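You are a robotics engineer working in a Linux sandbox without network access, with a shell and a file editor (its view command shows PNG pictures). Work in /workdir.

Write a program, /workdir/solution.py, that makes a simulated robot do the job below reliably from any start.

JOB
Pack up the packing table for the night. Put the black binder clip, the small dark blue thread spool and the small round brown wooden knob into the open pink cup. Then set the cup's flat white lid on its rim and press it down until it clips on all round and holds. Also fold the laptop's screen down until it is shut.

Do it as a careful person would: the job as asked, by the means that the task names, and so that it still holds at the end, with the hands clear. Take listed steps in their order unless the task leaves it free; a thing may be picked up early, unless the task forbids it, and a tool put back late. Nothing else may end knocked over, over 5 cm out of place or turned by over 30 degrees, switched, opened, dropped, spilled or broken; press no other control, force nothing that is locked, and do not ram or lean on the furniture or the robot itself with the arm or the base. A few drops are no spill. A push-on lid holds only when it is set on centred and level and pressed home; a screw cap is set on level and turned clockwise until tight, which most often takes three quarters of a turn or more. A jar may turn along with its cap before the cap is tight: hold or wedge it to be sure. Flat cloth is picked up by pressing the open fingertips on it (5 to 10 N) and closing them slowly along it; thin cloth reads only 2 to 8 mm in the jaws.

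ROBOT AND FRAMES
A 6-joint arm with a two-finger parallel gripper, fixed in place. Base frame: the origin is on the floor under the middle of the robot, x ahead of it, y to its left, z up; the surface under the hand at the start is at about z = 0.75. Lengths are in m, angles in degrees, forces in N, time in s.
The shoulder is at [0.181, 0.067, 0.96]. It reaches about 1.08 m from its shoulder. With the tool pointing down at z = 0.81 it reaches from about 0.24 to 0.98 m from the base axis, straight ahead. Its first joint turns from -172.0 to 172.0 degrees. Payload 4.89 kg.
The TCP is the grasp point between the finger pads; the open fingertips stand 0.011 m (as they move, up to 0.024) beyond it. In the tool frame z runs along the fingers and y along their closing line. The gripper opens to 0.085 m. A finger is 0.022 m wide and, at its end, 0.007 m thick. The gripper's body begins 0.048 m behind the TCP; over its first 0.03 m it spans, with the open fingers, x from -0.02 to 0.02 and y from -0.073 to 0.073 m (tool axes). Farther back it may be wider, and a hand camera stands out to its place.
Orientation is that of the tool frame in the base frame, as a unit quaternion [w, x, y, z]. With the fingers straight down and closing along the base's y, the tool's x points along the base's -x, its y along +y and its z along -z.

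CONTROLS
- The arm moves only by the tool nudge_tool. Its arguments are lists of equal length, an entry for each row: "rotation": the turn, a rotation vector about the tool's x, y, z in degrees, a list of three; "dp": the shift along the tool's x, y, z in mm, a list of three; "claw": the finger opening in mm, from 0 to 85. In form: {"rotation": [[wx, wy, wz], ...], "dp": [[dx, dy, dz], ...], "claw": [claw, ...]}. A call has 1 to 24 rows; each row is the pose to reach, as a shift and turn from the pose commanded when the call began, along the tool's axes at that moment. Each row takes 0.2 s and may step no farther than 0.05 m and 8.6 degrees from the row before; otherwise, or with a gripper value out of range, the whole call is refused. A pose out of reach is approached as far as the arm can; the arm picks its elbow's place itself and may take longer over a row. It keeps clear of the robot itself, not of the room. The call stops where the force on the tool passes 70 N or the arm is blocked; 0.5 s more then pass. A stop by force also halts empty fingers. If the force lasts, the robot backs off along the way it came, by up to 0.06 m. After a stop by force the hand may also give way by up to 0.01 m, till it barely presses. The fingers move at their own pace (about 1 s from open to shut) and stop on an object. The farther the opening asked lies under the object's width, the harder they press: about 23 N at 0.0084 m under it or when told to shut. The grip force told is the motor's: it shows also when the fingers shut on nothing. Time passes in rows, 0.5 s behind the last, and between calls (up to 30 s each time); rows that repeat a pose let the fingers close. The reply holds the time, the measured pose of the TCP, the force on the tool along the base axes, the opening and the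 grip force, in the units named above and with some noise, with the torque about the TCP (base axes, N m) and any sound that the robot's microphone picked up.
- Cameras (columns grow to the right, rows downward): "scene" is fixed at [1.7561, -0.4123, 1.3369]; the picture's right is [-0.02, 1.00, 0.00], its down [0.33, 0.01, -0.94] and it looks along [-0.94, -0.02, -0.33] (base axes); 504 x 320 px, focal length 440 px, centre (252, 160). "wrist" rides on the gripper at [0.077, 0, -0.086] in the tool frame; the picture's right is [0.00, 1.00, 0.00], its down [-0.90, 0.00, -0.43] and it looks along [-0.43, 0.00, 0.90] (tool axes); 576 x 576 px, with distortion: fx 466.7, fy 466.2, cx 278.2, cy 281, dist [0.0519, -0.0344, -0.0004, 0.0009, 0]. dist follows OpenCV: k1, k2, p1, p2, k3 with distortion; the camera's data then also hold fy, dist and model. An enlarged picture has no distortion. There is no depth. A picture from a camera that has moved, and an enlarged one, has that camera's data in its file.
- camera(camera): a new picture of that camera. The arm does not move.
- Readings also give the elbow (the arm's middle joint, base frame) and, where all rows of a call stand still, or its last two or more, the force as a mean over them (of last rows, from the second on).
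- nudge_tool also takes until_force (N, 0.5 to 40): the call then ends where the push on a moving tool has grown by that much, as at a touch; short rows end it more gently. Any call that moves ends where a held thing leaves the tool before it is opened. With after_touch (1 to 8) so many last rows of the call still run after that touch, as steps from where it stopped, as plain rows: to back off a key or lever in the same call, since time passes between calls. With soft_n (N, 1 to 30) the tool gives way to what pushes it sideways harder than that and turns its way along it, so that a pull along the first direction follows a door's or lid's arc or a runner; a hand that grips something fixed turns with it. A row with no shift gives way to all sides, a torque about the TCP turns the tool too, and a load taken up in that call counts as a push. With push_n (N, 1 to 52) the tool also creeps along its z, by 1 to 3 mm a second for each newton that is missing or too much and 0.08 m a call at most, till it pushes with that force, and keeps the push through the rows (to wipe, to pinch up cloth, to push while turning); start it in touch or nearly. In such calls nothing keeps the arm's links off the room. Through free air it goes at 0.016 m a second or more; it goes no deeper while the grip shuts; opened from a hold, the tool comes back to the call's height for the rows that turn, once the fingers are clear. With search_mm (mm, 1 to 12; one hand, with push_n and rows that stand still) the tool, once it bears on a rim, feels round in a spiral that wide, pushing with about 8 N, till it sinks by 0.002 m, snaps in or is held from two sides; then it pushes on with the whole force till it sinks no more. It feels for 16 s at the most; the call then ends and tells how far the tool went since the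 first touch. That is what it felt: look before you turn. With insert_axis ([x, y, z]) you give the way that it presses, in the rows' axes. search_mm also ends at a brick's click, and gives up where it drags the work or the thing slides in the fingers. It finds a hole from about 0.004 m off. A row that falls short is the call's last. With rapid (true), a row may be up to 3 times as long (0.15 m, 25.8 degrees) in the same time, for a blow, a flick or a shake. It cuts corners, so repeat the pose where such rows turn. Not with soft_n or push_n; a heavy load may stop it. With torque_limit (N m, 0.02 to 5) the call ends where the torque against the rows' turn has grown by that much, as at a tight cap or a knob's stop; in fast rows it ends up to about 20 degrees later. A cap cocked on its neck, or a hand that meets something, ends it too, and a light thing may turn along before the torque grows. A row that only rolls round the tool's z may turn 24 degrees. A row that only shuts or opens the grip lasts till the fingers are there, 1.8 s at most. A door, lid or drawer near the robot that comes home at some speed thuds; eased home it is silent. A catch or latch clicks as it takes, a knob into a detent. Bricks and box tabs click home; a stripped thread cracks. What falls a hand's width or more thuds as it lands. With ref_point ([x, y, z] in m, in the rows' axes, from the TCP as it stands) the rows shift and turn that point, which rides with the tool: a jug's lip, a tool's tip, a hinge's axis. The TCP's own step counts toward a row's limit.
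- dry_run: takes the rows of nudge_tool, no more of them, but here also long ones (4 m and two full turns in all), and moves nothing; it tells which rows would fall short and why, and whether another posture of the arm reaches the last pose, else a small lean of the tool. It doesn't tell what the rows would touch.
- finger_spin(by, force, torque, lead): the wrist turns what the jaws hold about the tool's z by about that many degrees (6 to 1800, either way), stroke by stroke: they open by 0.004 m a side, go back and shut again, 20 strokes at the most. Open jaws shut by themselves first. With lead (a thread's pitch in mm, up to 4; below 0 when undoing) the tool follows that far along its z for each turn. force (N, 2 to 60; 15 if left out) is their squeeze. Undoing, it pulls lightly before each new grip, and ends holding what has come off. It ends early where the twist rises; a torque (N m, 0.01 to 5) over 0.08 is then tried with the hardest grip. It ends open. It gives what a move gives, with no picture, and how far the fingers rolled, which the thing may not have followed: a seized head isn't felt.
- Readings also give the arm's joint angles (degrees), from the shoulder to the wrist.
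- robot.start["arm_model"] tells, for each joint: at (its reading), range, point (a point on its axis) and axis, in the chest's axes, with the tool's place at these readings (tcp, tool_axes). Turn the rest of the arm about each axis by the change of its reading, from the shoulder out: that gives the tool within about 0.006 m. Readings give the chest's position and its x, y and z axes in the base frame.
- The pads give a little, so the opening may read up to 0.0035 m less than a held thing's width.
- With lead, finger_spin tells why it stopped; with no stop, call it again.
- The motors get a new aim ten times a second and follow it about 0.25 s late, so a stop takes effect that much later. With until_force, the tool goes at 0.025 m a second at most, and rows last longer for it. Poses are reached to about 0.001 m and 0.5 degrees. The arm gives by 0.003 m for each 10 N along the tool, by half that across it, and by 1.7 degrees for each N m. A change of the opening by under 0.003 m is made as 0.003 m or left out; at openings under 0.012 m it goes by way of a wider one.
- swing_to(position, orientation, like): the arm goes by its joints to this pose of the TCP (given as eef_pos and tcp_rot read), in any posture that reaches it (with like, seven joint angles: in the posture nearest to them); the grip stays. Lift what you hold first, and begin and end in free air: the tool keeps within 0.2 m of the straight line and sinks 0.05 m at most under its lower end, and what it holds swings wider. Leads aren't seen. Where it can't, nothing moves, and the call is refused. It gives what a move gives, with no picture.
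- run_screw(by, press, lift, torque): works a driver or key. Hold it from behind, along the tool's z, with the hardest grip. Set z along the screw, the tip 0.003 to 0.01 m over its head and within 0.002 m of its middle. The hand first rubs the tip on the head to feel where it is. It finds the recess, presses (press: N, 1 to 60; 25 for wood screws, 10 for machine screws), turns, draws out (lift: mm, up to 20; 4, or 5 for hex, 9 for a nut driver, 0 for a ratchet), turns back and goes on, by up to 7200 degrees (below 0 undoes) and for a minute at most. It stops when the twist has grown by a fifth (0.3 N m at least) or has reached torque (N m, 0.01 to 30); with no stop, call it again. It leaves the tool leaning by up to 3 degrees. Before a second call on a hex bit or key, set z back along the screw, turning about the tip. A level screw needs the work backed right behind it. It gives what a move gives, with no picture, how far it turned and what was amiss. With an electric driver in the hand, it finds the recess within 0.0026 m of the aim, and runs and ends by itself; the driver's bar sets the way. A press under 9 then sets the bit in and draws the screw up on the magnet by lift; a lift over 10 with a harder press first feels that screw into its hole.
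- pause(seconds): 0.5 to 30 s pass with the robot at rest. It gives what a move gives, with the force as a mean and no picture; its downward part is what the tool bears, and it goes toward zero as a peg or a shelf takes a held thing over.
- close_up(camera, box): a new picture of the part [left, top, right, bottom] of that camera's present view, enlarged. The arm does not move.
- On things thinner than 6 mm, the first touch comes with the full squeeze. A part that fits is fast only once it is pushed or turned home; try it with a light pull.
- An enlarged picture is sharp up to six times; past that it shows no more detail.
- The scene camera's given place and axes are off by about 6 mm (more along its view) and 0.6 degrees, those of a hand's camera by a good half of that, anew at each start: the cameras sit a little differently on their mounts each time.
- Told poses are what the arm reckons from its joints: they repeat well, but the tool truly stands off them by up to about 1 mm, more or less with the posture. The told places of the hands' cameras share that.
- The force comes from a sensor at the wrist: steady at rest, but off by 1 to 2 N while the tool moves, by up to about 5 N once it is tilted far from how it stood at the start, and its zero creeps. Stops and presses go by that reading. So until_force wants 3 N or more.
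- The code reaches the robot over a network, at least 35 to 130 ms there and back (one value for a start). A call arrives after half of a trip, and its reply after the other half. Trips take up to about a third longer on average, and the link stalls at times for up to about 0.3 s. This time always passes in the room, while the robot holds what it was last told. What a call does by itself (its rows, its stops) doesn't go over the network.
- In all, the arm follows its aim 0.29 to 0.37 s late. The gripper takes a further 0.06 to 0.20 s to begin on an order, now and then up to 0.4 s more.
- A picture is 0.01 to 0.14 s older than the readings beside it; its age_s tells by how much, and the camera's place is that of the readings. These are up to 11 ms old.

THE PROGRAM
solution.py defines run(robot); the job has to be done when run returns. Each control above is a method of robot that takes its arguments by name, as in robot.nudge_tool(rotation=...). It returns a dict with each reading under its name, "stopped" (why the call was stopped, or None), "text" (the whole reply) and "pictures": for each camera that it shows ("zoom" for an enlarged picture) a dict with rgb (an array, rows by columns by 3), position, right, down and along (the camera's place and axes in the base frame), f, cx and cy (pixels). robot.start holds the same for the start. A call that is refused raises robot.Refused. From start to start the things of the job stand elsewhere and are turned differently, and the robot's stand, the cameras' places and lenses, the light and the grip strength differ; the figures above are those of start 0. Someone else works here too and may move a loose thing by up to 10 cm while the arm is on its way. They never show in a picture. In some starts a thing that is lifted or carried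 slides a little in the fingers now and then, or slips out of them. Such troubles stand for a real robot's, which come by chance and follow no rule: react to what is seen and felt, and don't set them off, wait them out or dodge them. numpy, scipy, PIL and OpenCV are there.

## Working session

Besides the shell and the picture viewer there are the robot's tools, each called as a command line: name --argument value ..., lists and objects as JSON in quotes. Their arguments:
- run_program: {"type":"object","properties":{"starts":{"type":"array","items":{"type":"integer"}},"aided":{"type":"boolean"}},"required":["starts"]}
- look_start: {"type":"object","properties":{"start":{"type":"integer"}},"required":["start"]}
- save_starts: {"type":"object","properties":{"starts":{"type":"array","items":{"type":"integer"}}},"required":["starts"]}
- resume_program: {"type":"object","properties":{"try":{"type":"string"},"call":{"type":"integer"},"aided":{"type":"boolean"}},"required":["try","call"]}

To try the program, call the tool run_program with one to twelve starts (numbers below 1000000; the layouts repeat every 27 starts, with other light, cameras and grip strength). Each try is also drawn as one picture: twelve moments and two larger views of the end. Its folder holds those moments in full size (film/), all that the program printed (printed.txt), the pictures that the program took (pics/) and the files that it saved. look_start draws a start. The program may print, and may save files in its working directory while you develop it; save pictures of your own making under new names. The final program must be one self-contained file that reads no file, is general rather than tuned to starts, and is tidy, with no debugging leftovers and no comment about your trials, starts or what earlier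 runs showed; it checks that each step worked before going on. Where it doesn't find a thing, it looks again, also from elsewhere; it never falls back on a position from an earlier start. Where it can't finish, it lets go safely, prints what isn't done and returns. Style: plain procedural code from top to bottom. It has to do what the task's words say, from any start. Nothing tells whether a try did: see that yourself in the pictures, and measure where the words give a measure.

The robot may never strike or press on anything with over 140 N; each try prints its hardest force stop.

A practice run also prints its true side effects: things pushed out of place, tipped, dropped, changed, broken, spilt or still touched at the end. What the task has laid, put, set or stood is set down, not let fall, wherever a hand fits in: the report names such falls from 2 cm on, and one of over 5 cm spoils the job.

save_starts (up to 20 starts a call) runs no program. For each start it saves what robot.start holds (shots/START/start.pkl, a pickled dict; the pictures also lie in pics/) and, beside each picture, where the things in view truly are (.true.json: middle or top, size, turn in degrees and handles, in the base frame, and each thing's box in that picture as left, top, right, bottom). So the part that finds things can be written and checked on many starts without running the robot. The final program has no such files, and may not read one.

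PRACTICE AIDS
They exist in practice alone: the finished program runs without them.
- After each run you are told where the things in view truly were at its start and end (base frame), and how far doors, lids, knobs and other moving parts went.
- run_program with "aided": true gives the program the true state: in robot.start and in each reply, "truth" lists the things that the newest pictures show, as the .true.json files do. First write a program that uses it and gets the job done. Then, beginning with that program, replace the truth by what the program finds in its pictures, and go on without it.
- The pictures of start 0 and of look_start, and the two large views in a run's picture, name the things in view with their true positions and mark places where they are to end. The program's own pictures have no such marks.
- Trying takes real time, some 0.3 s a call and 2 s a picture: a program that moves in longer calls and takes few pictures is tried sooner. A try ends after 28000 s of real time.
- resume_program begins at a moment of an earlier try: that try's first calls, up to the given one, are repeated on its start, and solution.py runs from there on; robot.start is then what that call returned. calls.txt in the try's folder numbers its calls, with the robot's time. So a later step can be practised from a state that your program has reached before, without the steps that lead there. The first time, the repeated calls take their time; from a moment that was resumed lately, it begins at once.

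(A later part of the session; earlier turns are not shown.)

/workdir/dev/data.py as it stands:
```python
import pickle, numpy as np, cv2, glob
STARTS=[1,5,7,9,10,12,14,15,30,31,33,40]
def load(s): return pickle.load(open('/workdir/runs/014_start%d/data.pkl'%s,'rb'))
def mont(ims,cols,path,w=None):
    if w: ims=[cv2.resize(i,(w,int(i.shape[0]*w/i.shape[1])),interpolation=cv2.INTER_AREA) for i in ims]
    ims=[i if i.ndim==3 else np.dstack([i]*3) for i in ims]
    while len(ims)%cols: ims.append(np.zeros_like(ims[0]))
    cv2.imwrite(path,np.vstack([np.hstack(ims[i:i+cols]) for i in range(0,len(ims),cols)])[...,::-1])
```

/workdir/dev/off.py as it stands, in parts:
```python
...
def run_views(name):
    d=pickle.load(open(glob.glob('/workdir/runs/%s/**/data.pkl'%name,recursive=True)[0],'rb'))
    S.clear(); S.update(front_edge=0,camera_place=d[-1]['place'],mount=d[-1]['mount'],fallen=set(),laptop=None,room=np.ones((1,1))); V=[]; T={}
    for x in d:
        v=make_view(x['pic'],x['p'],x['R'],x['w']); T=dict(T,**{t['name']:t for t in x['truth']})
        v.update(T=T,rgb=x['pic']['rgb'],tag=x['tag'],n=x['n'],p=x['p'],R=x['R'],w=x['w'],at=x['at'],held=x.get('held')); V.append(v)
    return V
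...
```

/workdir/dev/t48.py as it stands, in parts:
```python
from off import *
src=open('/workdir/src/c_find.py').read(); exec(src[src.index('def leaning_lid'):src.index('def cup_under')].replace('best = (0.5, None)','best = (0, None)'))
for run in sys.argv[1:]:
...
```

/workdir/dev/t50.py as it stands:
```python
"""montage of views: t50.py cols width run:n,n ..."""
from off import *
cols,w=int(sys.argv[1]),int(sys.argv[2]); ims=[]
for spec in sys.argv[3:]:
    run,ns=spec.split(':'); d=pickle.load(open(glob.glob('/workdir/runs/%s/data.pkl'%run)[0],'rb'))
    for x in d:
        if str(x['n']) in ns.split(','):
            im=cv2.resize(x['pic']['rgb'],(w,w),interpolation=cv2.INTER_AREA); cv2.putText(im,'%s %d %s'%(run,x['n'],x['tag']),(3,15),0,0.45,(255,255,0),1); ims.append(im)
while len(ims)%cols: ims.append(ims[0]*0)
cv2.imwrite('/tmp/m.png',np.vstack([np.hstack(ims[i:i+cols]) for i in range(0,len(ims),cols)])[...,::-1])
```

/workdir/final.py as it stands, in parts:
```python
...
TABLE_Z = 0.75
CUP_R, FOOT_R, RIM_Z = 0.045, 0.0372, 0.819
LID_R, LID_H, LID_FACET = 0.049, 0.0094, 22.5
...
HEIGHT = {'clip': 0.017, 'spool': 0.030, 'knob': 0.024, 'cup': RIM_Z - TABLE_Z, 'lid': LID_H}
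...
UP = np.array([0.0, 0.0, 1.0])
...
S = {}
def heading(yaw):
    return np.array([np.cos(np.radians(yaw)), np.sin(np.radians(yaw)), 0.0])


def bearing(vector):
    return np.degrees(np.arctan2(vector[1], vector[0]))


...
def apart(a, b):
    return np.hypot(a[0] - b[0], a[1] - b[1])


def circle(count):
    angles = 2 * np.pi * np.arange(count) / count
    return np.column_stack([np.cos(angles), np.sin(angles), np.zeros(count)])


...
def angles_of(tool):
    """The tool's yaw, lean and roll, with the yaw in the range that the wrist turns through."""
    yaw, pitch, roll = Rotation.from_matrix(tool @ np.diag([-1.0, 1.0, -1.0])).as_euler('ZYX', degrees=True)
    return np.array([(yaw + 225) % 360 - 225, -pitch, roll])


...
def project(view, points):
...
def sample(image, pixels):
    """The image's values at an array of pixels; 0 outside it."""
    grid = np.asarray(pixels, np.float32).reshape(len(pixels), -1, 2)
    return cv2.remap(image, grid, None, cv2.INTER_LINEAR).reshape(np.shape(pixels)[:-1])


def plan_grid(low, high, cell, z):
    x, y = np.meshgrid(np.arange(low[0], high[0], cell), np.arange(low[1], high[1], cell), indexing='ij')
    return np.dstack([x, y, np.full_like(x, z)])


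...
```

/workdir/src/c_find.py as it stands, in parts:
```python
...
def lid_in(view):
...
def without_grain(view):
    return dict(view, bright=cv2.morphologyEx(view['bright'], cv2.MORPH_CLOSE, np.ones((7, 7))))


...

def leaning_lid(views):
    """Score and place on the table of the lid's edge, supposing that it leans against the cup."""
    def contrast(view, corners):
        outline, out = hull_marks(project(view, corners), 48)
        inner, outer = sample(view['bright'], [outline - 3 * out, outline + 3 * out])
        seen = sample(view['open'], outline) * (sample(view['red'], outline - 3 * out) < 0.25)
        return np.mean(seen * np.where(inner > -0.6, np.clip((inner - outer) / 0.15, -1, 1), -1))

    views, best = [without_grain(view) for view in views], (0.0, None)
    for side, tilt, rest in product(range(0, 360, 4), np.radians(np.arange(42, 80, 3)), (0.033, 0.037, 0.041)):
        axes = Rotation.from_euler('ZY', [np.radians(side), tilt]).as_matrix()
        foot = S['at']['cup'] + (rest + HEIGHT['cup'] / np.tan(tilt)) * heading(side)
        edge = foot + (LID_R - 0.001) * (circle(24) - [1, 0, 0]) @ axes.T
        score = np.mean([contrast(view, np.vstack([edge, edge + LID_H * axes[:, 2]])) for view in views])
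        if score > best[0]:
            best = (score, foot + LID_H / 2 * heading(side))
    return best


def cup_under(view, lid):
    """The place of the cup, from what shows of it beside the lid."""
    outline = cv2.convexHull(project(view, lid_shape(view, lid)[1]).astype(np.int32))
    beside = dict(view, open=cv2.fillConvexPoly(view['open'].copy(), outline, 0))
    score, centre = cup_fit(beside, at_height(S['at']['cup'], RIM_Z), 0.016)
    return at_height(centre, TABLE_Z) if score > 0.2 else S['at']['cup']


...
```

run_program --starts '[64,67,68,69,81,82,83,84,85,86]' --aided true

```text
start 64: the program ran to its end; ended at 277 s after 156 calls; force stops 0; side effects: none; picture: runs/052_start64/film.png
truly, at the start (base frame, m): binder clip middle [0.47, -0.113, 0.758], turned -150.0 degrees; dessert cup middle [0.585, -0.743, 0.785], turned -175.0 degrees; thread spool middle [0.532, -0.256, 0.765], turned -20.0 degrees; drawer knob middle [0.41, -0.725, 0.762], turned 57.0 degrees; laptop lid middle [0.607, -0.387, 0.853], turned to 128.0 degrees (shut 0.0, open 135.0); vest box middle [0.01, -0.798, 0.897], turned -179.0 degrees
truly, at the end (base frame, m): dessert cup middle [0.587, -0.746, 0.785], turned -173.0 degrees; laptop lid middle [0.781, -0.349, 0.768], turned to -0.0 degrees (shut 0.0, open 135.0); laptop middle [0.779, -0.349, 0.757], turned 102.0 degrees; tag punch lever middle [0.929, -0.02, 0.886], turned to -0.0 degrees (shut 0.0, open 48.0); swing tag middle [0.7, -0.09, 0.75], turned -85.0 degrees; tag punch middle [0.935, -0.02, 0.779], turned -90.0 degrees; swing tag middle [0.7, -0.028, 0.75], turned -91.0 degrees; paper cup middle [0.91, -0.68, 0.798], turned 180.0 degrees; swing tag middle [0.7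, 0.034, 0.75], turned -92.0 degrees; crumpled tissue middle [0.722, -0.685, 0.77], turned -160.0 degrees
truly, parts that move: laptop lid turns from 0 (shut) to 135 (open) degrees: 128 at the start, -0 to 128 on the way, -0 at the end; tag punch lever turns from 0 (shut) to 48 (open) degrees: -0 at the start, -0 to -0 on the way, -0 at the end; snap press ram slides from 0 (shut) to 60 (open) mm: -0 at the start, -0 to -0 on the way, -0 at the end; snap press lever turns from 0 (shut) to 55 (open) degrees: -0 at the start, -0 to -0 on the way, -0 at the end
found clip:12 spool:2 knob:1 cup:1 lid:2 True
  31 pick clip True [-60, 10, 0] w 0.0319
  39 release_in_cup clip True [-55, 8, 0] w 0.04
  50 pick spool True [-15, 40, 0] w 0.0267
  58 release_in_cup spool True [-55, 8, 0] w 0.0347
  69 pick knob True [-60, 0, 0] w 0.0264
  76 release_in_cup knob True [-55, 8, 0] w 0.0353
lid None
  95 pick_lid True [-56, 8, 0] w 0.0853
lid [ 1.2 -0.4 65.8 -0.2  0.2]
  ! 122 press_lid  ['heard: snap'] [0.5932, -0.7529, 0.8479] w 0.0
pressed -0.0057 19
  123 press_lid True [-55, 6, 0] w 0.0
lid [ 0.  -0.4 64.5 -0.2  0.2]
  149 swing_screen True [2, 7, -77] w 0.0853
The table is packed up.
t 276.9 cpu 14 calls 156 pics 23

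start 67: the program ran to its end; ended at 289 s after 168 calls; force stops 0; side effects: none; picture: runs/052_start67/film.png
truly, at the start (base frame, m): dessert cup middle [0.548, -0.83, 0.785], turned -63.0 degrees; thread spool middle [0.56, -0.178, 0.765], turned 123.0 degrees; drawer knob middle [0.392, -0.805, 0.762], turned 9.0 degrees; laptop lid middle [0.607, -0.437, 0.853], turned to 128.0 degrees (shut 0.0, open 135.0)
truly, at the end (base frame, m): dessert cup middle [0.55, -0.832, 0.785], turned -63.0 degrees; laptop lid middle [0.782, -0.399, 0.768], turned to -0.0 degrees (shut 0.0, open 135.0); laptop middle [0.78, -0.399, 0.757], turned 102.0 degrees; tag punch lever middle [0.929, -0.07, 0.886], turned to -0.0 degrees (shut 0.0, open 48.0); swing tag middle [0.7, -0.14, 0.75], turned -85.0 degrees; tag punch middle [0.935, -0.07, 0.779], turned -90.0 degrees; swing tag middle [0.7, -0.078, 0.75], turned -91.0 degrees; paper cup middle [0.91, -0.73, 0.798], turned 180.0 degrees; swing tag middle [0.7, -0.016, 0.75], turned -92.0 degrees; crumpled tissue middle [0.722, -0.735, 0.77], turned -160.0 degrees
truly, parts that move: laptop lid turns from 0 (shut) to 135 (open) degrees: 128 at the start, -0 to 128 on the way, -0 at the end; snap press ram slides from 0 (shut) to 60 (open) mm: -0 at the start, -0 to -0 on the way, -0 at the end; badge die tray slides from 0 (shut) to 80 (open) mm: 0 at the start, 0 to 0 on the way, 0 at the end; snap press lever turns from 0 (shut) to 55 (open) degrees: -0 at the start, -0 to -0 on the way, -0 at the end; tag punch lever turns from 0 (shut) to 48 (open) degrees: -0 at the start, -0 to -0 on the way, -0 at the end
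found clip:14 spool:1 knob:1 cup:2 lid:1 True
  31 pick clip True [-48, 20, 0] w 0.032
  39 release_in_cup clip True [-60, 20, 0] w 0.04
  50 pick spool True [-15, 0, 0] w 0.0269
  ! 51 carry_to_cup stopped in row 23: the held thing left t  [0.4654, -0.5072, 0.8302] w 0.0
  55 search spool True [-51, 0, 0] w 0.0848
  62 pick spool True [-30, 20, 0] w 0.0301
  69 release_in_cup spool True [-59, 20, 0] w 0.0384
  80 pick knob True [-75, 0, 0] w 0.0272
  87 release_in_cup knob True [-60, 20, 0] w 0.0355
lid None
  106 pick_lid True [-56, 8, 0] w 0.0845
lid [ 0.8 -1.4 65.3 -0.4 -0.2]
  ! 134 press_lid  ['heard: snap'] [0.5507, -0.8337, 0.8489] w 0.0
pressed -0.0059 21
  135 press_lid True [-59, 18, 0] w 0.0
lid [ 0.4  0.  64.2 -0.5 -0.2]
  161 swing_screen True [2, 7, -77] w 0.0848
The table is packed up.
t 289.2 cpu 15 calls 168 pics 25

start 68: the program ran to its end; ended at 273 s after 157 calls; force stops 0; side effects: none; picture: runs/052_start68/film.png
truly, at the start (base frame, m): binder clip middle [0.457, 0.053, 0.758], turned -124.0 degrees; dessert cup middle [0.457, -0.822, 0.785], turned 112.0 degrees; thread spool middle [0.314, -0.225, 0.765], turned -42.0 degrees; drawer knob middle [0.525, -0.678, 0.762], turned 87.0 degrees; laptop lid middle [0.557, -0.437, 0.853], turned to 128.0 degrees (shut 0.0, open 135.0)
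truly, at the end (base frame, m): dessert cup middle [0.459, -0.824, 0.785], turned 114.0 degrees; laptop lid middle [0.732, -0.398, 0.768], turned to -0.0 degrees (shut 0.0, open 135.0); laptop middle [0.73, -0.399, 0.757], turned 102.0 degrees; tag punch lever middle [0.879, -0.07, 0.886], turned to -0.0 degrees (shut 0.0, open 48.0); swing tag middle [0.65, -0.14, 0.75], turned -85.0 degrees; tag punch middle [0.885, -0.07, 0.779], turned -90.0 degrees; swing tag middle [0.65, -0.078, 0.75], turned -91.0 degrees; paper cup middle [0.86, -0.73, 0.798], turned -180.0 degrees; swing tag middle [0.65, -0.016, 0.75], turned -92.0 degrees; crumpled tissue middle [0.672, -0.735, 0.77], turned -160.0 degrees
truly, parts that move: laptop lid turns from 0 (shut) to 135 (open) degrees: 128 at the start, -0 to 128 on the way, -0 at the end; snap press lever turns from 0 (shut) to 55 (open) degrees: -0 at the start, -0 to -0 on the way, -0 at the end; snap press ram slides from 0 (shut) to 60 (open) mm: -0 at the start, -0 to -0 on the way, -0 at the end; badge die tray slides from 0 (shut) to 80 (open) mm: 0 at the start, 0 to 0 on the way, 0 at the end; tag punch lever turns from 0 (shut) to 48 (open) degrees: -0 at the start, -0 to -0 on the way, -0 at the end
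found clip:15 spool:1 knob:1 cup:0 lid:1 True
  32 pick clip True [-36, 10, 0] w 0.0319
  41 release_in_cup clip True [-65, 10, 0] w 0.0396
  52 pick spool True [-45, 0, 0] w 0.0269
  60 release_in_cup spool True [-64, 10, 0] w 0.0355
  71 pick knob True [15, 10, 0] w 0.0269
  78 release_in_cup knob True [-64, 10, 0] w 0.0353
lid None
  97 pick_lid True [-56, 8, 0] w 0.0845
lid [ 0.8 -1.8 64.2 -0.1 -0. ]
  ! 123 press_lid  ['heard: snap'] [0.4621, -0.8322, 0.8479] w 0.0
pressed -0.0060 18
  124 press_lid True [-65, 8, 0] w 0.0
lid [ 0.  -0.4 63.1 -0.1 -0.1]
  150 swing_screen True [2, 7, -77] w 0.0852
The table is packed up.
t 272.9 cpu 14 calls 157 pics 23

start 69: the program ran to its end; ended at 322 s after 188 calls; force stops 0; side effects: none; picture: runs/052_start69/film.png
truly, at the start (base frame, m): binder clip middle [0.387, 0.045, 0.758], turned -145.0 degrees; dessert cup middle [0.435, -0.757, 0.785], turned -81.0 degrees; thread spool middle [0.509, -0.037, 0.765], turned 164.0 degrees; drawer knob middle [0.255, -0.796, 0.762], turned 0.0 degrees; laptop lid middle [0.507, -0.387, 0.853], turned to 128.0 degrees (shut 0.0, open 135.0)
truly, at the end (base frame, m): dessert cup middle [0.436, -0.76, 0.785], turned -80.0 degrees; laptop lid middle [0.685, -0.349, 0.768], turned to -0.0 degrees (shut 0.0, open 135.0); laptop middle [0.683, -0.35, 0.757], turned 102.0 degrees; tag punch lever middle [0.829, -0.02, 0.886], turned to -0.0 degrees (shut 0.0, open 48.0); swing tag middle [0.6, -0.09, 0.75], turned -85.0 degrees; tag punch middle [0.835, -0.02, 0.779], turned -90.0 degrees; swing tag middle [0.6, -0.028, 0.75], turned -91.0 degrees; paper cup middle [0.81, -0.68, 0.798], turned 180.0 degrees; swing tag middle [0.6, 0.034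, 0.75], turned -92.0 degrees; crumpled tissue middle [0.622, -0.685, 0.77], turned -160.0 degrees
truly, parts that move: laptop lid turns from 0 (shut) to 135 (open) degrees: 128 at the start, -0 to 128 on the way, -0 at the end; tag punch lever turns from 0 (shut) to 48 (open) degrees: -0 at the start, -0 to -0 on the way, -0 at the end
found clip:15 spool:3 knob:1 cup:1 lid:0 True
  31 pick clip True [-54, 0, 0] w 0.032
  ! 32 carry_to_cup stopped in row 8: the held thing left th  [0.3502, -0.0703, 0.8193] w 0.0
  36 search clip True [-14, 0, 0] w 0.0852
  44 pick clip False [-54, 0, 0] w 0.058
  54 pick clip True [-45, -20, 0] w 0.032
  ! 56 carry_to_cup stopped in row 4: the held thing left th  [0.3471, -0.4826, 0.8132] w 0.0
  60 search clip True [-59, 0, 0] w 0.0852
  67 pick clip True [-57, 20, 0] w 0.032
  74 release_in_cup clip True [-63, 0, 0] w 0.0408
  85 pick spool True [0, 0, 0] w 0.0256
  93 release_in_cup spool True [-64, 0, 0] w 0.0335
  104 pick knob True [-75, 0, 0] w 0.0268
  111 release_in_cup knob True [-64, 0, 0] w 0.0352
lid None
  130 pick_lid True [-56, 8, 0] w 0.0848
lid [ 0.2 -1.  64.6 -0.3 -0.3]
  ! 154 press_lid  ['heard: snap'] [0.4356, -0.7596, 0.8462] w 0.0
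pressed -0.0064 18
  155 press_lid True [-64, 0, 0] w 0.0
lid [ 0.5  0.1 63.3 -0.3 -0.3]
  181 swing_screen True [2, 7, -77] w 0.0852
The table is packed up.
t 322.1 cpu 18 calls 188 pics 29

start 81: the program ran to its end; ended at 279 s after 163 calls; force stops 0; side effects: none; picture: runs/052_start81/film.png
truly, at the start (base frame, m): binder clip middle [0.376, -0.229, 0.758], turned -110.0 degrees; dessert cup middle [0.513, -0.846, 0.785], turned 92.0 degrees; thread spool middle [0.485, -0.159, 0.765], turned 65.0 degrees; drawer knob middle [0.52, -0.728, 0.762], turned 84.0 degrees; laptop lid middle [0.557, -0.437, 0.853], turned to 128.0 degrees (shut 0.0, open 135.0); swing tag middle [0.65, -0.14, 0.75], turned -85.0 degrees
truly, at the end (base frame, m): dessert cup middle [0.512, -0.845, 0.785], turned 92.0 degrees; laptop lid middle [0.734, -0.399, 0.768], turned to -0.0 degrees (shut 0.0, open 135.0); laptop middle [0.732, -0.399, 0.757], turned 102.0 degrees; tag punch lever middle [0.879, -0.07, 0.886], turned to -0.0 degrees (shut 0.0, open 48.0); swing tag middle [0.65, -0.14, 0.75], turned -85.0 degrees; tag punch middle [0.885, -0.07, 0.779], turned -90.0 degrees; swing tag middle [0.65, -0.078, 0.75], turned -91.0 degrees; paper cup middle [0.86, -0.73, 0.798], turned -180.0 degrees; swing tag middle [0.65, -0.016, 0.75], turned -92.0 degrees; crumpled tissue middle [0.672, -0.735, 0.77], turned -160.0 degrees
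truly, parts that move: laptop lid turns from 0 (shut) to 135 (open) degrees: 128 at the start, -0 to 128 on the way, -0 at the end; tag punch lever turns from 0 (shut) to 48 (open) degrees: -0 at the start, -0 to -0 on the way, -0 at the end
found clip:15 spool:1 knob:1 cup:1 lid:3 True
  31 pick clip True [-21, 10, 0] w 0.0323
  39 release_in_cup clip True [-62, 20, 0] w 0.0399
  51 pick spool False [-15, 0, 0] w 0.058
  61 pick spool True [0, 0, 0] w 0.026
  69 release_in_cup spool True [-62, 18, 0] w 0.034
  80 pick knob True [-60, 0, 0] w 0.0269
  87 release_in_cup knob True [-62, 18, 0] w 0.0353
lid None
  106 pick_lid True [-56, 8, 0] w 0.0848
lid [ 0.3 -0.6 63.5 -0.  -0.1]
  ! 129 press_lid  ['heard: snap'] [0.5138, -0.8485, 0.8484] w 0.0
pressed -0.0063 11
  130 press_lid True [-62, 16, 0] w 0.0
lid [ 0.2  0.1 62.4  0.  -0.1]
  156 swing_screen True [2, 7, -77] w 0.0853
The table is packed up.
t 279.0 cpu 15 calls 163 pics 25

start 82: the program ran to its end; ended at 267 s after 165 calls; force stops 0; side effects: none; picture: runs/052_start82/film.png
truly, at the start (base frame, m): binder clip middle [0.504, -0.077, 0.758], turned -174.0 degrees; dessert cup middle [0.532, -0.802, 0.785], turned 97.0 degrees; thread spool middle [0.476, -0.469, 0.765], turned -106.0 degrees; drawer knob middle [0.324, -0.892, 0.762], turned 29.0 degrees; laptop lid middle [0.557, -0.487, 0.853], turned to 128.0 degrees (shut 0.0, open 135.0); snap press lever middle [0.801, 0.07, 1.1], turned to -0.0 degrees (shut 0.0, open 55.0)
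truly, at the end (base frame, m): dessert cup middle [0.533, -0.803, 0.785], turned 96.0 degrees; laptop lid middle [0.729, -0.448, 0.768], turned to -0.0 degrees (shut 0.0, open 135.0); laptop middle [0.727, -0.448, 0.757], turned 102.0 degrees; tag punch lever middle [0.879, -0.12, 0.886], turned to -0.0 degrees (shut 0.0, open 48.0); swing tag middle [0.65, -0.19, 0.75], turned -85.0 degrees; tag punch middle [0.885, -0.12, 0.779], turned -90.0 degrees; swing tag middle [0.65, -0.128, 0.75], turned -91.0 degrees; paper cup middle [0.86, -0.78, 0.798], turned 180.0 degrees; swing tag middle [0.65, -0.066, 0.75], turned -92.0 degrees; crumpled tissue middle [0.672, -0.785, 0.77], turned -160.0 degrees
truly, parts that move: laptop lid turns from 0 (shut) to 135 (open) degrees: 128 at the start, -0 to 128 on the way, -0 at the end; snap press lever turns from 0 (shut) to 55 (open) degrees: -0 at the start, -0 to -0 on the way, -0 at the end; snap press ram slides from 0 (shut) to 60 (open) mm: -0 at the start, -0 to -0 on the way, -0 at the end; tag punch lever turns from 0 (shut) to 48 (open) degrees: -0 at the start, -0 to -0 on the way, -0 at the end; badge die tray slides from 0 (shut) to 80 (open) mm: 0 at the start, 0 to 0 on the way, 0 at the end; badge press ram slides from 0 (shut) to 60 (open) mm: -0 at the start, -0 to -0 on the way, -0 at the end
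found clip:13 spool:1 knob:1 cup:2 lid:1 True
  32 pick clip False [-84, 10, 0] w 0.058
  42 pick clip True [-75, 20, 0] w 0.0319
  50 release_in_cup clip True [-60, 12, 0] w 0.0396
  61 pick spool True [-15, 30, 0] w 0.0268
  68 release_in_cup spool True [-59, 12, 0] w 0.0348
  79 pick knob True [-75, 10, 0] w 0.0271
  86 release_in_cup knob True [-59, 12, 0] w 0.0352
lid None
  105 pick_lid True [-34, 8, 0] w 0.0852
lid [ 0.9 -0.7 64.2  0.2  0.2]
  ! 131 press_lid  ['heard: snap'] [0.5358, -0.8082, 0.8476] w 0.0
pressed -0.0066 17
  132 press_lid True [-59, 10, 0] w 0.0
lid [-0.2  0.1 62.8  0.2  0.1]
  158 swing_screen True [2, 7, -77] w 0.0852
The table is packed up.
t 266.6 cpu 15 calls 165 pics 25

start 83: the program ran to its end; ended at 263 s after 154 calls; force stops 0; side effects: none; picture: runs/052_start83/film.png
truly, at the start (base frame, m): binder clip middle [0.416, -0.094, 0.758], turned 0.0 degrees; dessert cup middle [0.475, -0.823, 0.785], turned 38.0 degrees; thread spool middle [0.355, -0.22, 0.765], turned -24.0 degrees; drawer knob middle [0.378, -0.859, 0.762], turned 25.0 degrees; laptop lid middle [0.557, -0.437, 0.853], turned to 128.0 degrees (shut 0.0, open 135.0)
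truly, at the end (base frame, m): dessert cup middle [0.475, -0.823, 0.785], turned 38.0 degrees; laptop lid middle [0.733, -0.398, 0.768], turned to -0.0 degrees (shut 0.0, open 135.0); laptop middle [0.731, -0.399, 0.757], turned 102.0 degrees; tag punch lever middle [0.879, -0.07, 0.886], turned to -0.0 degrees (shut 0.0, open 48.0); swing tag middle [0.65, -0.14, 0.75], turned -85.0 degrees; tag punch middle [0.885, -0.07, 0.779], turned -90.0 degrees; swing tag middle [0.65, -0.078, 0.75], turned -91.0 degrees; paper cup middle [0.86, -0.73, 0.798], turned -180.0 degrees; swing tag middle [0.65, -0.016, 0.75], turned -92.0 degrees; crumpled tissue middle [0.672, -0.735, 0.77], turned -160.0 degrees
truly, parts that move: laptop lid turns from 0 (shut) to 135 (open) degrees: 128 at the start, -0 to 128 on the way, -0 at the end; snap press lever turns from 0 (shut) to 55 (open) degrees: -0 at the start, -0 to -0 on the way, -0 at the end; tag punch lever turns from 0 (shut) to 48 (open) degrees: -0 at the start, -0 to -0 on the way, -0 at the end; snap press ram slides from 0 (shut) to 60 (open) mm: -0 at the start, -0 to -0 on the way, -0 at the end
found clip:16 spool:1 knob:3 cup:2 lid:3 True
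  31 pick clip True [-90, 10, 0] w 0.032
  39 release_in_cup clip True [-63, 10, 0] w 0.0408
  50 pick spool True [-30, 0, 0] w 0.0268
  58 release_in_cup spool True [-63, 12, 0] w 0.0356
  69 pick knob True [-30, 10, 0] w 0.0268
  ! 74 release_in_cup stopped in row 13: the force on the tool  [0.4698, -0.8093, 0.8237] w 0.0268
  77 release_in_cup knob True [-63, 12, 0] w 0.0352
lid None
  94 pick_lid True [-57, 8, 0] w 0.0836
lid [ 0.4 -1.5 63.   0.   0. ]
  ! 120 press_lid  ['heard: snap'] [0.4798, -0.8296, 0.8469] w 0.0
pressed -0.0070 18
  121 press_lid True [-64, 8, 0] w 0.0
lid [ 0.2  0.1 61.9  0.  -0. ]
  147 swing_screen True [3, 7, -78] w 0.0852
The table is packed up.
t 262.5 cpu 14 calls 154 pics 23

start 84: the program ran to its end; ended at 316 s after 195 calls; force stops 0; side effects: none; picture: runs/052_start84/film.png
truly, at the start (base frame, m): binder clip middle [0.334, -0.012, 0.758], turned 109.0 degrees; dessert cup middle [0.554, -0.788, 0.785], turned 178.0 degrees; thread spool middle [0.451, -0.464, 0.765], turned -95.0 degrees; drawer knob middle [0.407, -0.875, 0.762], turned 166.0 degrees; laptop lid middle [0.557, -0.437, 0.853], turned to 128.0 degrees (shut 0.0, open 135.0); snap press lever middle [0.801, 0.12, 1.1], turned to -0.0 degrees (shut 0.0, open 55.0); swing tag middle [0.65, -0.14, 0.75], turned -85.0 degrees
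truly, at the end (base frame, m): dessert cup middle [0.554, -0.788, 0.785], turned 178.0 degrees; laptop lid middle [0.732, -0.399, 0.768], turned to -0.0 degrees (shut 0.0, open 135.0); laptop middle [0.73, -0.4, 0.757], turned 102.0 degrees; tag punch lever middle [0.879, -0.07, 0.886], turned to -0.0 degrees (shut 0.0, open 48.0); swing tag middle [0.65, -0.14, 0.75], turned -85.0 degrees; tag punch middle [0.885, -0.07, 0.779], turned -90.0 degrees; swing tag middle [0.65, -0.078, 0.75], turned -91.0 degrees; paper cup middle [0.86, -0.73, 0.798], turned 180.0 degrees; swing tag middle [0.65, -0.016, 0.75], turned -92.0 degrees; crumpled tissue middle [0.672, -0.735, 0.77], turned -160.0 degrees
truly, parts that move: laptop lid turns from 0 (shut) to 135 (open) degrees: 128 at the start, -0 to 128 on the way, -0 at the end; snap press lever turns from 0 (shut) to 55 (open) degrees: -0 at the start, -0 to -0 on the way, -0 at the end; badge press lever turns from 0 (shut) to 55 (open) degrees: -0 at the start, -0 to -0 on the way, -0 at the end; snap press ram slides from 0 (shut) to 60 (open) mm: -0 at the start, -0 to -0 on the way, -0 at the end; tag punch lever turns from 0 (shut) to 48 (open) degrees: -0 at the start, -0 to -0 on the way, -0 at the end
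found clip:14 spool:2 knob:2 cup:1 lid:1 True
  32 pick clip True [-162, 10, 0] w 0.0321
  40 release_in_cup clip True [-58, 12, 0] w 0.0407
  51 pick spool True [-30, 20, 0] w 0.0252
  58 release_in_cup spool True [-58, 12, 0] w 0.0332
  70 pick knob False [-75, 10, 0] w 0.0575
  80 pick knob True [-90, 10, 0] w 0.0267
  87 release_in_cup knob True [-57, 12, 0] w 0.0351
lid None
  104 pick_lid True [-56, 8, 0] w 0.0853
  ! 106 seat_lid stopped in row 6: the held thing left th  [0.4969, -0.7269, 0.8418] w 0.0748
lid None
  165 search lid False [-90, 0, 0] w 0.0853
  188 swing_screen True [2, 7, -77] w 0.0853
Not done: lid on
t 315.9 cpu 21 calls 195 pics 40

start 85: the program ran to its end; ended at 280 s after 166 calls; force stops 0; side effects: none; picture: runs/052_start85/film.png
truly, at the start (base frame, m): binder clip middle [0.484, -0.171, 0.758], turned 46.0 degrees; dessert cup middle [0.557, -0.838, 0.785], turned 92.0 degrees; thread spool middle [0.367, -0.462, 0.765], turned -61.0 degrees; drawer knob middle [0.538, -0.715, 0.762], turned -150.0 degrees; laptop lid middle [0.557, -0.487, 0.853], turned to 128.0 degrees (shut 0.0, open 135.0)
truly, at the end (base frame, m): dessert cup middle [0.558, -0.84, 0.785], turned 91.0 degrees; laptop lid middle [0.734, -0.449, 0.768], turned to -0.0 degrees (shut 0.0, open 135.0); laptop middle [0.732, -0.45, 0.757], turned 102.0 degrees; tag punch lever middle [0.879, -0.12, 0.886], turned to -0.0 degrees (shut 0.0, open 48.0); swing tag middle [0.65, -0.19, 0.75], turned -85.0 degrees; tag punch middle [0.885, -0.12, 0.779], turned -90.0 degrees; swing tag middle [0.65, -0.128, 0.75], turned -91.0 degrees; paper cup middle [0.86, -0.78, 0.798], turned -180.0 degrees; swing tag middle [0.65, -0.066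, 0.75], turned -92.0 degrees; crumpled tissue middle [0.672, -0.785, 0.77], turned -160.0 degrees
truly, parts that move: laptop lid turns from 0 (shut) to 135 (open) degrees: 128 at the start, -0 to 128 on the way, -0 at the end; snap press lever turns from 0 (shut) to 55 (open) degrees: -0 at the start, -0 to -0 on the way, -0 at the end; tag punch lever turns from 0 (shut) to 48 (open) degrees: -0 at the start, -0 to -0 on the way, -0 at the end; snap press ram slides from 0 (shut) to 60 (open) mm: -0 at the start, -0 to -0 on the way, -0 at the end
found clip:17 spool:1 knob:2 cup:2 lid:1 True
  31 pick clip True [-45, 20, 0] w 0.032
  39 release_in_cup clip True [-45, 24, 0] w 0.04
  50 pick spool True [-60, 0, 0] w 0.0268
  57 release_in_cup spool True [-44, 24, 0] w 0.0348
  68 pick knob True [59, 10, 0] w 0.0272
  ! 73 release_in_cup stopped in row 12: the force on the tool  [0.547, -0.8288, 0.8266] w 0.0272
  ! 77 release_in_cup stopped in row 11: the force on the tool  [0.5603, -0.8415, 0.8309] w 0.0272
  ! 81 release_in_cup stopped in row 11: the force on the tool  [0.5512, -0.8326, 0.8275] w 0.0272
  ! 85 release_in_cup stopped in row 12: the force on the tool  [0.5469, -0.8292, 0.8256] w 0.0272
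  88 release_in_cup knob True [-44, 24, 1] w 0.0356
lid None
  107 pick_lid True [-56, 8, 0] w 0.0848
lid [ 1.1 -1.3 64.1 -0.1  0.3]
  ! 132 press_lid  ['heard: snap'] [0.559, -0.8427, 0.849] w 0.0
pressed -0.0059 13
  133 press_lid True [-59, 20, 0] w 0.0
lid [-0.1 -0.1 62.8 -0.2  0.2]
  159 swing_screen True [2, 7, -77] w 0.0853
The table is packed up.
t 279.7 cpu 14 calls 166 pics 23

start 86: the program ran to its end; ended at 607 s after 354 calls; force stops 0; side effects: none; picture: runs/052_start86/film.png
truly, at the start (base frame, m): binder clip middle [0.586, -0.116, 0.758], turned 108.0 degrees; dessert cup middle [0.462, -0.759, 0.785], turned 164.0 degrees; thread spool middle [0.436, -0.421, 0.765], turned 84.0 degrees; drawer knob middle [0.352, -0.624, 0.762], turned 171.0 degrees; laptop lid middle [0.607, -0.387, 0.853], turned to 128.0 degrees (shut 0.0, open 135.0); swing tag middle [0.7, -0.09, 0.75], turned -85.0 degrees; snap press lever middle [0.851, 0.17, 1.1], turned to -0.0 degrees (shut 0.0, open 55.0); swing tag middle [0.7, -0.028, 0.75], turned -91.0 degrees; swing tag middle [0.7, 0.034, 0.75], turned -92.0 degrees; tag punch lever middle [0.929, -0.02, 0.886], turned to -0.0 degrees (shut 0.0, open 48.0); snap stud middle [0.713, 0.143, 0.755], turned 180.0 degrees; snap stud middle [0.747, 0.143, 0.755], turned 180.0 degrees
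truly, at the end (base frame, m): dessert cup middle [0.462, -0.759, 0.785], turned 164.0 degrees; thread spool middle [0.449, -0.739, 0.774], turned 60.0 degrees; drawer knob middle [0.463, -0.762, 0.778], turned 166.0 degrees; laptop lid middle [0.784, -0.348, 0.768], turned to -0.0 degrees (shut 0.0, open 135.0); laptop middle [0.782, -0.349, 0.757], turned 102.0 degrees; tag punch lever middle [0.929, -0.02, 0.886], turned to -0.0 degrees (shut 0.0, open 48.0); swing tag middle [0.7, -0.09, 0.75], turned -85.0 degrees; tag punch middle [0.935, -0.02, 0.779], turned -90.0 degrees; swing tag middle [0.7, -0.028, 0.75], turned -91.0 degrees; paper cup middle [0.91, -0.68, 0.798], turned -180.0 degrees; swing tag middle [0.7, 0.034, 0.75], turned -92.0 degrees; crumpled tissue middle [0.722, -0.685, 0.77], turned -160.0 degrees
truly, parts that move: laptop lid turns from 0 (shut) to 135 (open) degrees: 128 at the start, -0 to 128 on the way, -0 at the end; snap press lever turns from 0 (shut) to 55 (open) degrees: -0 at the start, -0 to -0 on the way, -0 at the end; tag punch lever turns from 0 (shut) to 48 (open) degrees: -0 at the start, -0 to -0 on the way, -0 at the end; snap press ram slides from 0 (shut) to 60 (open) mm: -0 at the start, -0 to -0 on the way, -0 at the end; badge press lever turns from 0 (shut) to 55 (open) degrees: -0 at the start, -0 to -0 on the way, -0 at the end
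found clip:17 spool:2 knob:1 cup:1 lid:2 True
  31 pick clip True [18, 0, 0] w 0.032
  39 release_in_cup clip True [-62, 0, 0] w 0.0409
  50 pick spool True [-45, 0, 0] w 0.0267
  ! 55 release_in_cup stopped in row 16: the force on the tool  [0.4684, -0.7711, 0.8085] w 0.0267
  58 release_in_cup spool True [-62, 0, 0] w 0.0347
  70 pick knob False [-60, 0, 0] w 0.0581
  80 pick knob True [-45, 0, 0] w 0.0271
  ! 85 release_in_cup stopped in row 13: the force on the tool  [0.4556, -0.7476, 0.8252] w 0.0271
  91 release_in_cup knob True [-62, 1, 0] w 0.0356
lid None
  110 pick_lid True [-56, 8, 0] w 0.0845
  ! 112 seat_lid stopped in row 6: the held thing left th  [0.4273, -0.6933, 0.8419] w 0.0756
lid None
  165 search lid False [-90, 0, 0] w 0.0851
  173 lay_lid_flat False [2, 0, -20] w 0.0578
  218 search lid False [-90, 0, 0] w 0.0851
  226 lay_lid_flat False [2, 0, -20] w 0.0581
  271 search lid False [-90, 0, 0] w 0.0848
  279 lay_lid_flat False [-2, 0, -20] w 0.0581
  324 search lid False [-90, 0, 0] w 0.0851
  347 swing_screen True [2, 7, -77] w 0.0851
Not done: lid on
t 606.5 cpu 36 calls 354 pics 83
```

```bash
cd /workdir && python - <<'E'
import pickle,numpy as np
for r in ('052_start84','052_start86'):
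    d=pickle.load(open('runs/%s/data.pkl'%r,'rb')); last=None
    for v in d:
        if v['n']<100 or v['n']>180: continue
        T={t['name']:t for t in v['truth']}
        L=T.get('lid'); c=T.get('dessert cup')
        print(r,v['n'],v['tag'],L and (L['centre'],L['tilt']),c and c['centre'])
E
```

```text
052_start84 114 close_cup ([0.502, -0.754, 0.799], 90) [0.554, -0.788, 0.785]
052_start84 117 close_cup ([0.502, -0.754, 0.799], 90) [0.554, -0.788, 0.785]
052_start84 120 close_cup ([0.502, -0.754, 0.799], 90) [0.554, -0.788, 0.785]
052_start84 123 close_look ([0.502, -0.754, 0.799], 90) [0.554, -0.788, 0.785]
052_start84 126 close_look ([0.502, -0.754, 0.799], 90) [0.554, -0.788, 0.785]
052_start84 129 search ([0.502, -0.754, 0.799], 90) [0.554, -0.788, 0.785]
052_start84 132 search ([0.502, -0.754, 0.799], 90) [0.554, -0.788, 0.785]
052_start84 135 search ([0.502, -0.754, 0.799], 90) [0.554, -0.788, 0.785]
052_start84 138 search ([0.502, -0.754, 0.799], 90) [0.554, -0.788, 0.785]
052_start84 141 search ([0.502, -0.754, 0.799], 90) [0.554, -0.788, 0.785]
052_start84 144 search ([0.502, -0.754, 0.799], 90) [0.554, -0.788, 0.785]
052_start84 147 search None [0.554, -0.788, 0.785]
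052_start84 150 search ([0.502, -0.754, 0.799], 90) [0.554, -0.788, 0.785]
052_start84 153 search None [0.554, -0.788, 0.785]
052_start84 156 search None [0.554, -0.788, 0.785]
052_start84 159 search None [0.554, -0.788, 0.785]
052_start84 162 search None [0.554, -0.788, 0.785]
052_start84 165 search None [0.554, -0.788, 0.785]
052_start84 170 None None [0.554, -0.788, 0.785]
052_start86 101 close_look ([0.47, -0.63, 0.755], 0) [0.462, -0.759, 0.785]
052_start86 120 close_cup ([0.429, -0.706, 0.798], 90) [0.462, -0.759, 0.785]
052_start86 123 close_cup ([0.429, -0.706, 0.798], 90) [0.462, -0.759, 0.785]
052_start86 126 close_cup ([0.429, -0.706, 0.798], 90) [0.462, -0.759, 0.785]
052_start86 129 search ([0.429, -0.706, 0.798], 90) [0.462, -0.759, 0.785]
052_start86 132 search ([0.429, -0.706, 0.798], 90) [0.462, -0.759, 0.785]
052_start86 135 search ([0.429, -0.706, 0.798], 90) [0.462, -0.759, 0.785]
052_start86 138 search ([0.429, -0.706, 0.798], 90) [0.462, -0.759, 0.785]
052_start86 141 search ([0.429, -0.706, 0.798], 90) [0.462, -0.759, 0.785]
052_start86 144 search ([0.429, -0.706, 0.798], 90) [0.462, -0.759, 0.785]
052_start86 147 search ([0.429, -0.706, 0.798], 90) [0.462, -0.759, 0.785]
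052_start86 150 search None [0.462, -0.759, 0.785]
052_start86 153 search None [0.462, -0.759, 0.785]
052_start86 156 search None [0.462, -0.759, 0.785]
052_start86 159 search None [0.462, -0.759, 0.785]
052_start86 162 search None [0.462, -0.759, 0.785]
052_start86 165 search None [0.462, -0.759, 0.785]
052_start86 176 close_cup ([0.429, -0.706, 0.798], 90) [0.462, -0.759, 0.785]
052_start86 179 close_cup ([0.429, -0.706, 0.798], 90) [0.462, -0.759, 0.785]
```

```bash
cd /workdir && python dev/t50.py 3 400 052_start84:114,117,120 052_start86:120,123,126; grep -n "seat_lid stopped" runs/*/printed.txt | cut -c1-150
```

```text
runs/016_start12/printed.txt:13:  ! 107 seat_lid stopped in row 9: the held thing left th  [0.3632, -0.7333, 0.8447] w 0.0744
runs/031_start37/printed.txt:23:  ! 174 seat_lid stopped in row 5: the held thing left th  [0.5666, -0.712, 0.8482] w 0.0753
runs/045_start55/printed.txt:13:  ! 106 seat_lid stopped in row 8: the held thing left th  [0.411, -0.7004, 0.8413] w 0.0725
runs/045_start58/printed.txt:14:  ! 107 seat_lid stopped in row 9: the held thing left th  [0.4572, -0.7214, 0.8421] w 0.0748
runs/045_start58/printed.txt:17:  ! 134 seat_lid stopped in row 1: the held thing left th  [0.4606, -0.7767, 0.7853] w 0.0775
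runs/050_start9/printed.txt:13:  ! 126 seat_lid stopped in row 8: the held thing left th  [0.51, -0.6933, 0.8415] w 0.0749
runs/052_start84/printed.txt:11:  ! 106 seat_lid stopped in row 6: the held thing left th  [0.4969, -0.7269, 0.8418] w 0.0748
runs/052_start86/printed.txt:13:  ! 112 seat_lid stopped in row 6: the held thing left th  [0.4273, -0.6933, 0.8419] w 0.0756
```

View /tmp/m.png

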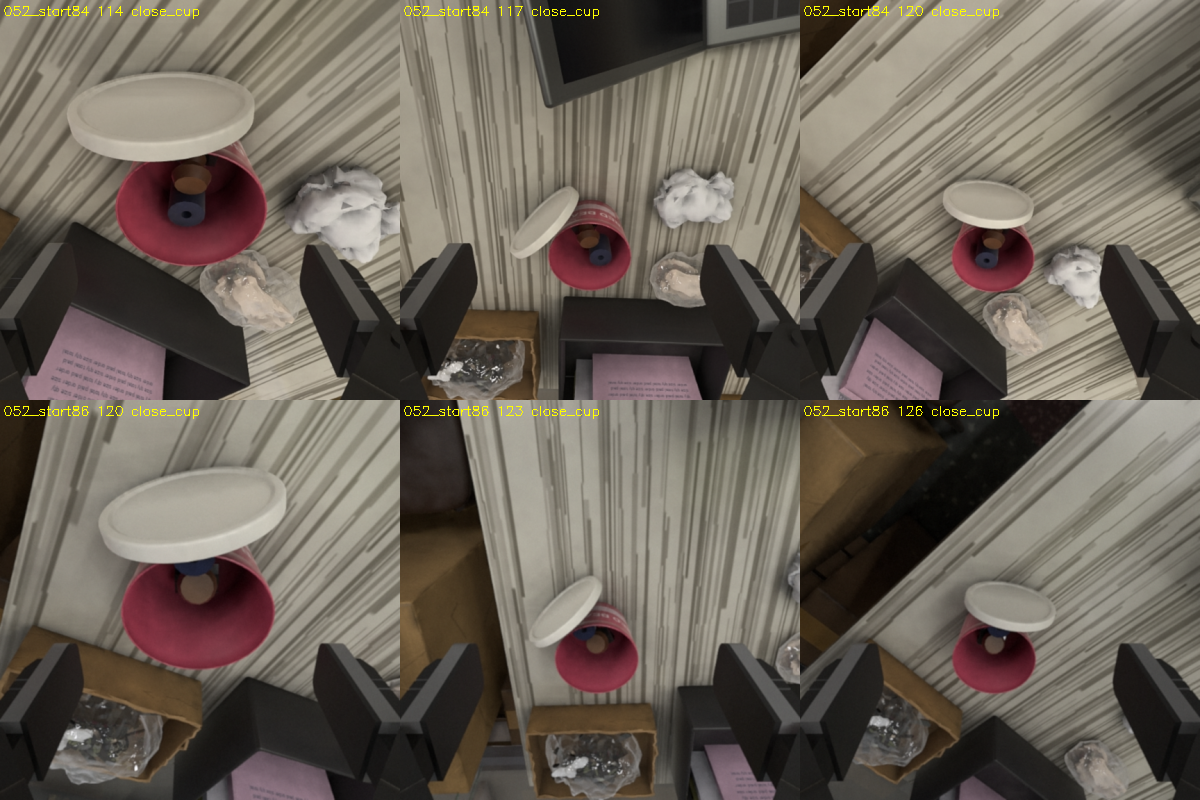

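```bash
cd /workdir && cat > dev/t56.py <<'E'
from off import *
ims=[]
for spec in sys.argv[1:]:
    run,ns=spec.split(':'); V=run_views(run)
    for v in V:
        if str(v['n']) not in ns.split(','): continue
        b=v['bright']; g=cv2.morphologyEx(b,cv2.MORPH_BLACKHAT,np.ones((7,7)))
        g=cv2.GaussianBlur(np.minimum(g,0.15),(0,0),2.5)
        a=cv2.applyColorMap(np.clip(g*3000,0,255).astype(np.uint8),cv2.COLORMAP_JET)[...,::-1]
        c=cv2.applyColorMap(np.clip((b+0.8)*220,0,255).astype(np.uint8),cv2.COLORMAP_JET)[...,::-1]
        ims.append(cv2.resize(np.vstack([a,c]),(330,660),interpolation=cv2.INTER_AREA))
cv2.imwrite('/tmp/m.png',np.hstack(ims)[...,::-1])
E
cd dev; python t56.py 052_start84:117,120 052_start86:123 039_start11:49
```

```text
(no output)
```

View /tmp/m.png

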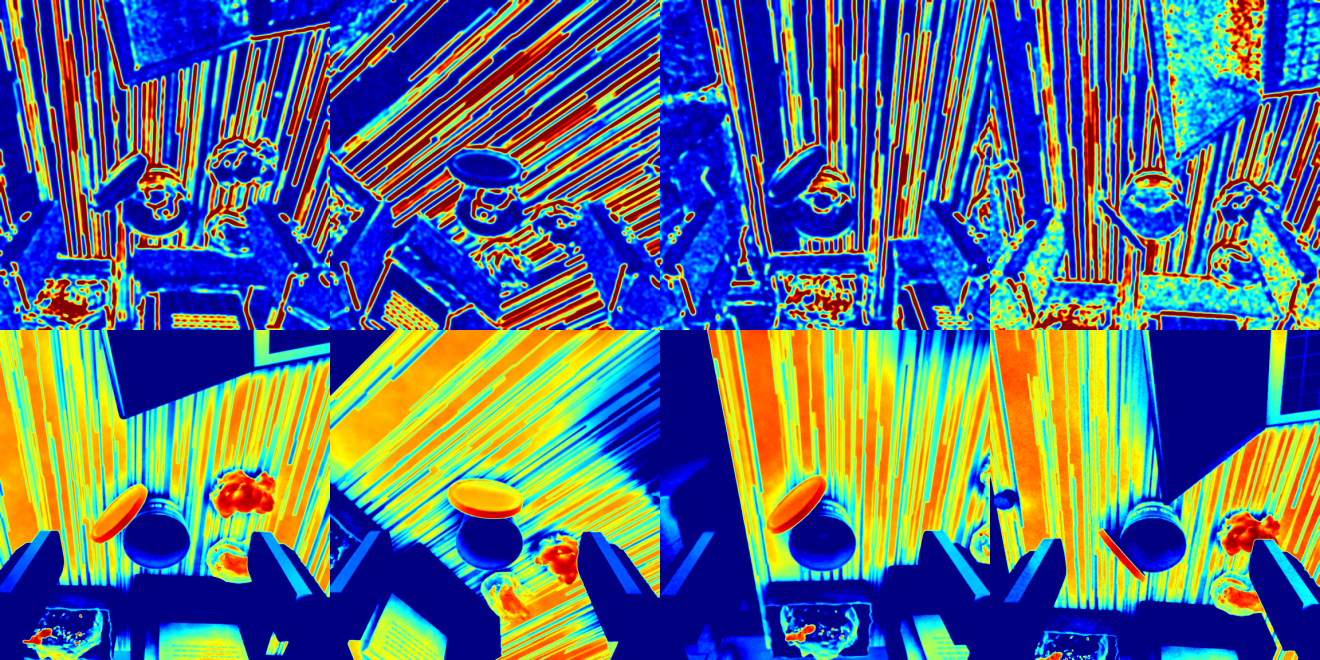

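```bash
cd /workdir && python - <<'E'
p='src/c_find.py'; s=open(p).read()
a=s.index('def leaning_lid'); b=s.index('def cup_under')
new='''def disc_contrast(views, middles, normal):
    """For each place of the lid's middle: how much lighter its outline is inside than outside."""
    ring, total = circle(32)[:, :2] @ np.linalg.svd([normal])[2][1:], 0
    for view in views:
        rays = view['eye'] - middles
        face = (np.sign(rays @ normal)[:, None] * np.where(rays @ ring.T > LID_R, -1, 1))[..., None] * normal
        inner, outer = (project(view, middles[:, None] + (LID_R + d) * ring + (LID_H / 2 + d) * face)
                        for d in (-0.003, 0.002))
        seen = sample(view['open'], inner) * (sample(view['red'], inner) < 0.25)
        inner, outer = sample(view['bright'], inner), sample(view['bright'], outer)
        total += np.mean(seen * np.where(inner > -0.6, np.clip((inner - outer) / 0.15, -1, 1), -1), axis=1)
    return total / len(views)


def lid_on_edge(views):
    """Score, foot, facing and tilt of the lid, supposing that it leans against the cup or stands near it."""
    views, cup, best = [without_grain(view) for view in views], S['at']['cup'], (-1.0,)
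    for side, tilt in product(range(0, 360, 5), np.radians([*range(44, 82, 4), 90])):
        out = heading(side)
        if tilt < np.pi / 2:
            shifts = plan_grid((-0.008, -0.008), (0.009, 0.009), 0.002, 0)
            feet = cup + (0.042 + HEIGHT['cup'] / np.tan(tilt)) * out + shifts.reshape(-1, 3)
        else:
            feet = plan_grid(cup - 0.2, cup + 0.2, 0.003, TABLE_Z).reshape(-1, 3)
            feet = feet[((feet - cup) @ out > 0) & (np.linalg.norm(feet - cup, axis=1) > CUP_R)]
        middles = feet + LID_R * (np.sin(tilt) * UP - np.cos(tilt) * out) + LID_H / 2 * np.cos(tilt) * UP
        scores = disc_contrast(views, middles, np.sin(tilt) * out + np.cos(tilt) * UP)
        if scores.max() > best[0]:
            best = (scores.max(), feet[scores.argmax()], out, tilt)
    return best


'''
open(p,'w').write(s[:a]+new+s[b:])
E
cat > dev/t52.py <<'E'
from off import *
from multiprocessing import Pool
def one(run):
    V=run_views(run); out=[]; last=None
    for a,b in zip(V,V[1:]):
        if abs(a['p'][2]-1.02)<0.003 and abs(b['p'][2]-1.02)<0.003 and b['n']-a['n']<=4 and abs(angles_of(b['R'])[0]-angles_of(a['R'])[0]-50)<3:
            S['at']=dict(b['at']); L=b['T']['lid']; d=np.array(L['centre'])-b['T']['dessert cup']['centre']
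            if L['centre']==last: continue
            last=L['centre']; t=time.time(); sc,foot,o,tilt=lid_on_edge([a,b]); mid=foot-LID_R*np.cos(tilt)*o
            out.append('%s %d true r%.0f a%.0f t%d flat %s -> %.2f err %.0f out %.0f tilt %.0f (%.1fs)'%(run,a['n'],1000*np.hypot(*d[:2]),bearing(d),L['tilt'],bool(lid_in(a)+lid_in(b)),sc,1000*apart(mid,L['centre']),bearing(o),np.degrees(tilt),time.time()-t))
    return out
if __name__=='__main__':
    for o in Pool(2).map(one,sys.argv[1:],1): print('\n'.join(o))
E
cd dev; python t52.py 052_start84 052_start86 039_start11 039_start7 045_start38 045_start58 045_start55 040_start37
```

```text
052_start84 117 true r62 a147 t90 flat False -> 0.91 err 2 out 135 tilt 90 (6.3s)
052_start86 123 true r62 a122 t90 flat False -> 0.92 err 0 out 130 tilt 90 (13.6s)
039_start11 49 true r55 a-139 t64 flat False -> 0.87 err 5 out -140 tilt 64 (12.1s)
039_start11 89 true r54 a18 t64 flat False -> 0.74 err 4 out 15 tilt 56 (10.2s)
039_start11 130 true r54 a-104 t65 flat False -> 0.64 err 1 out -100 tilt 64 (11.4s)
039_start7 47 true r138 a85 t0 flat True -> 0.55 err 210 out -90 tilt 48 (12.4s)
045_start38 114 true r107 a145 t8 flat False -> 0.40 err 206 out -25 tilt 90 (12.2s)
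045_start58 116 true r95 a132 t0 flat True -> 0.48 err 96 out -5 tilt 90 (11.2s)
045_start55 115 true r91 a140 t0 flat True -> 0.43 err 114 out 0 tilt 90 (11.6s)
```

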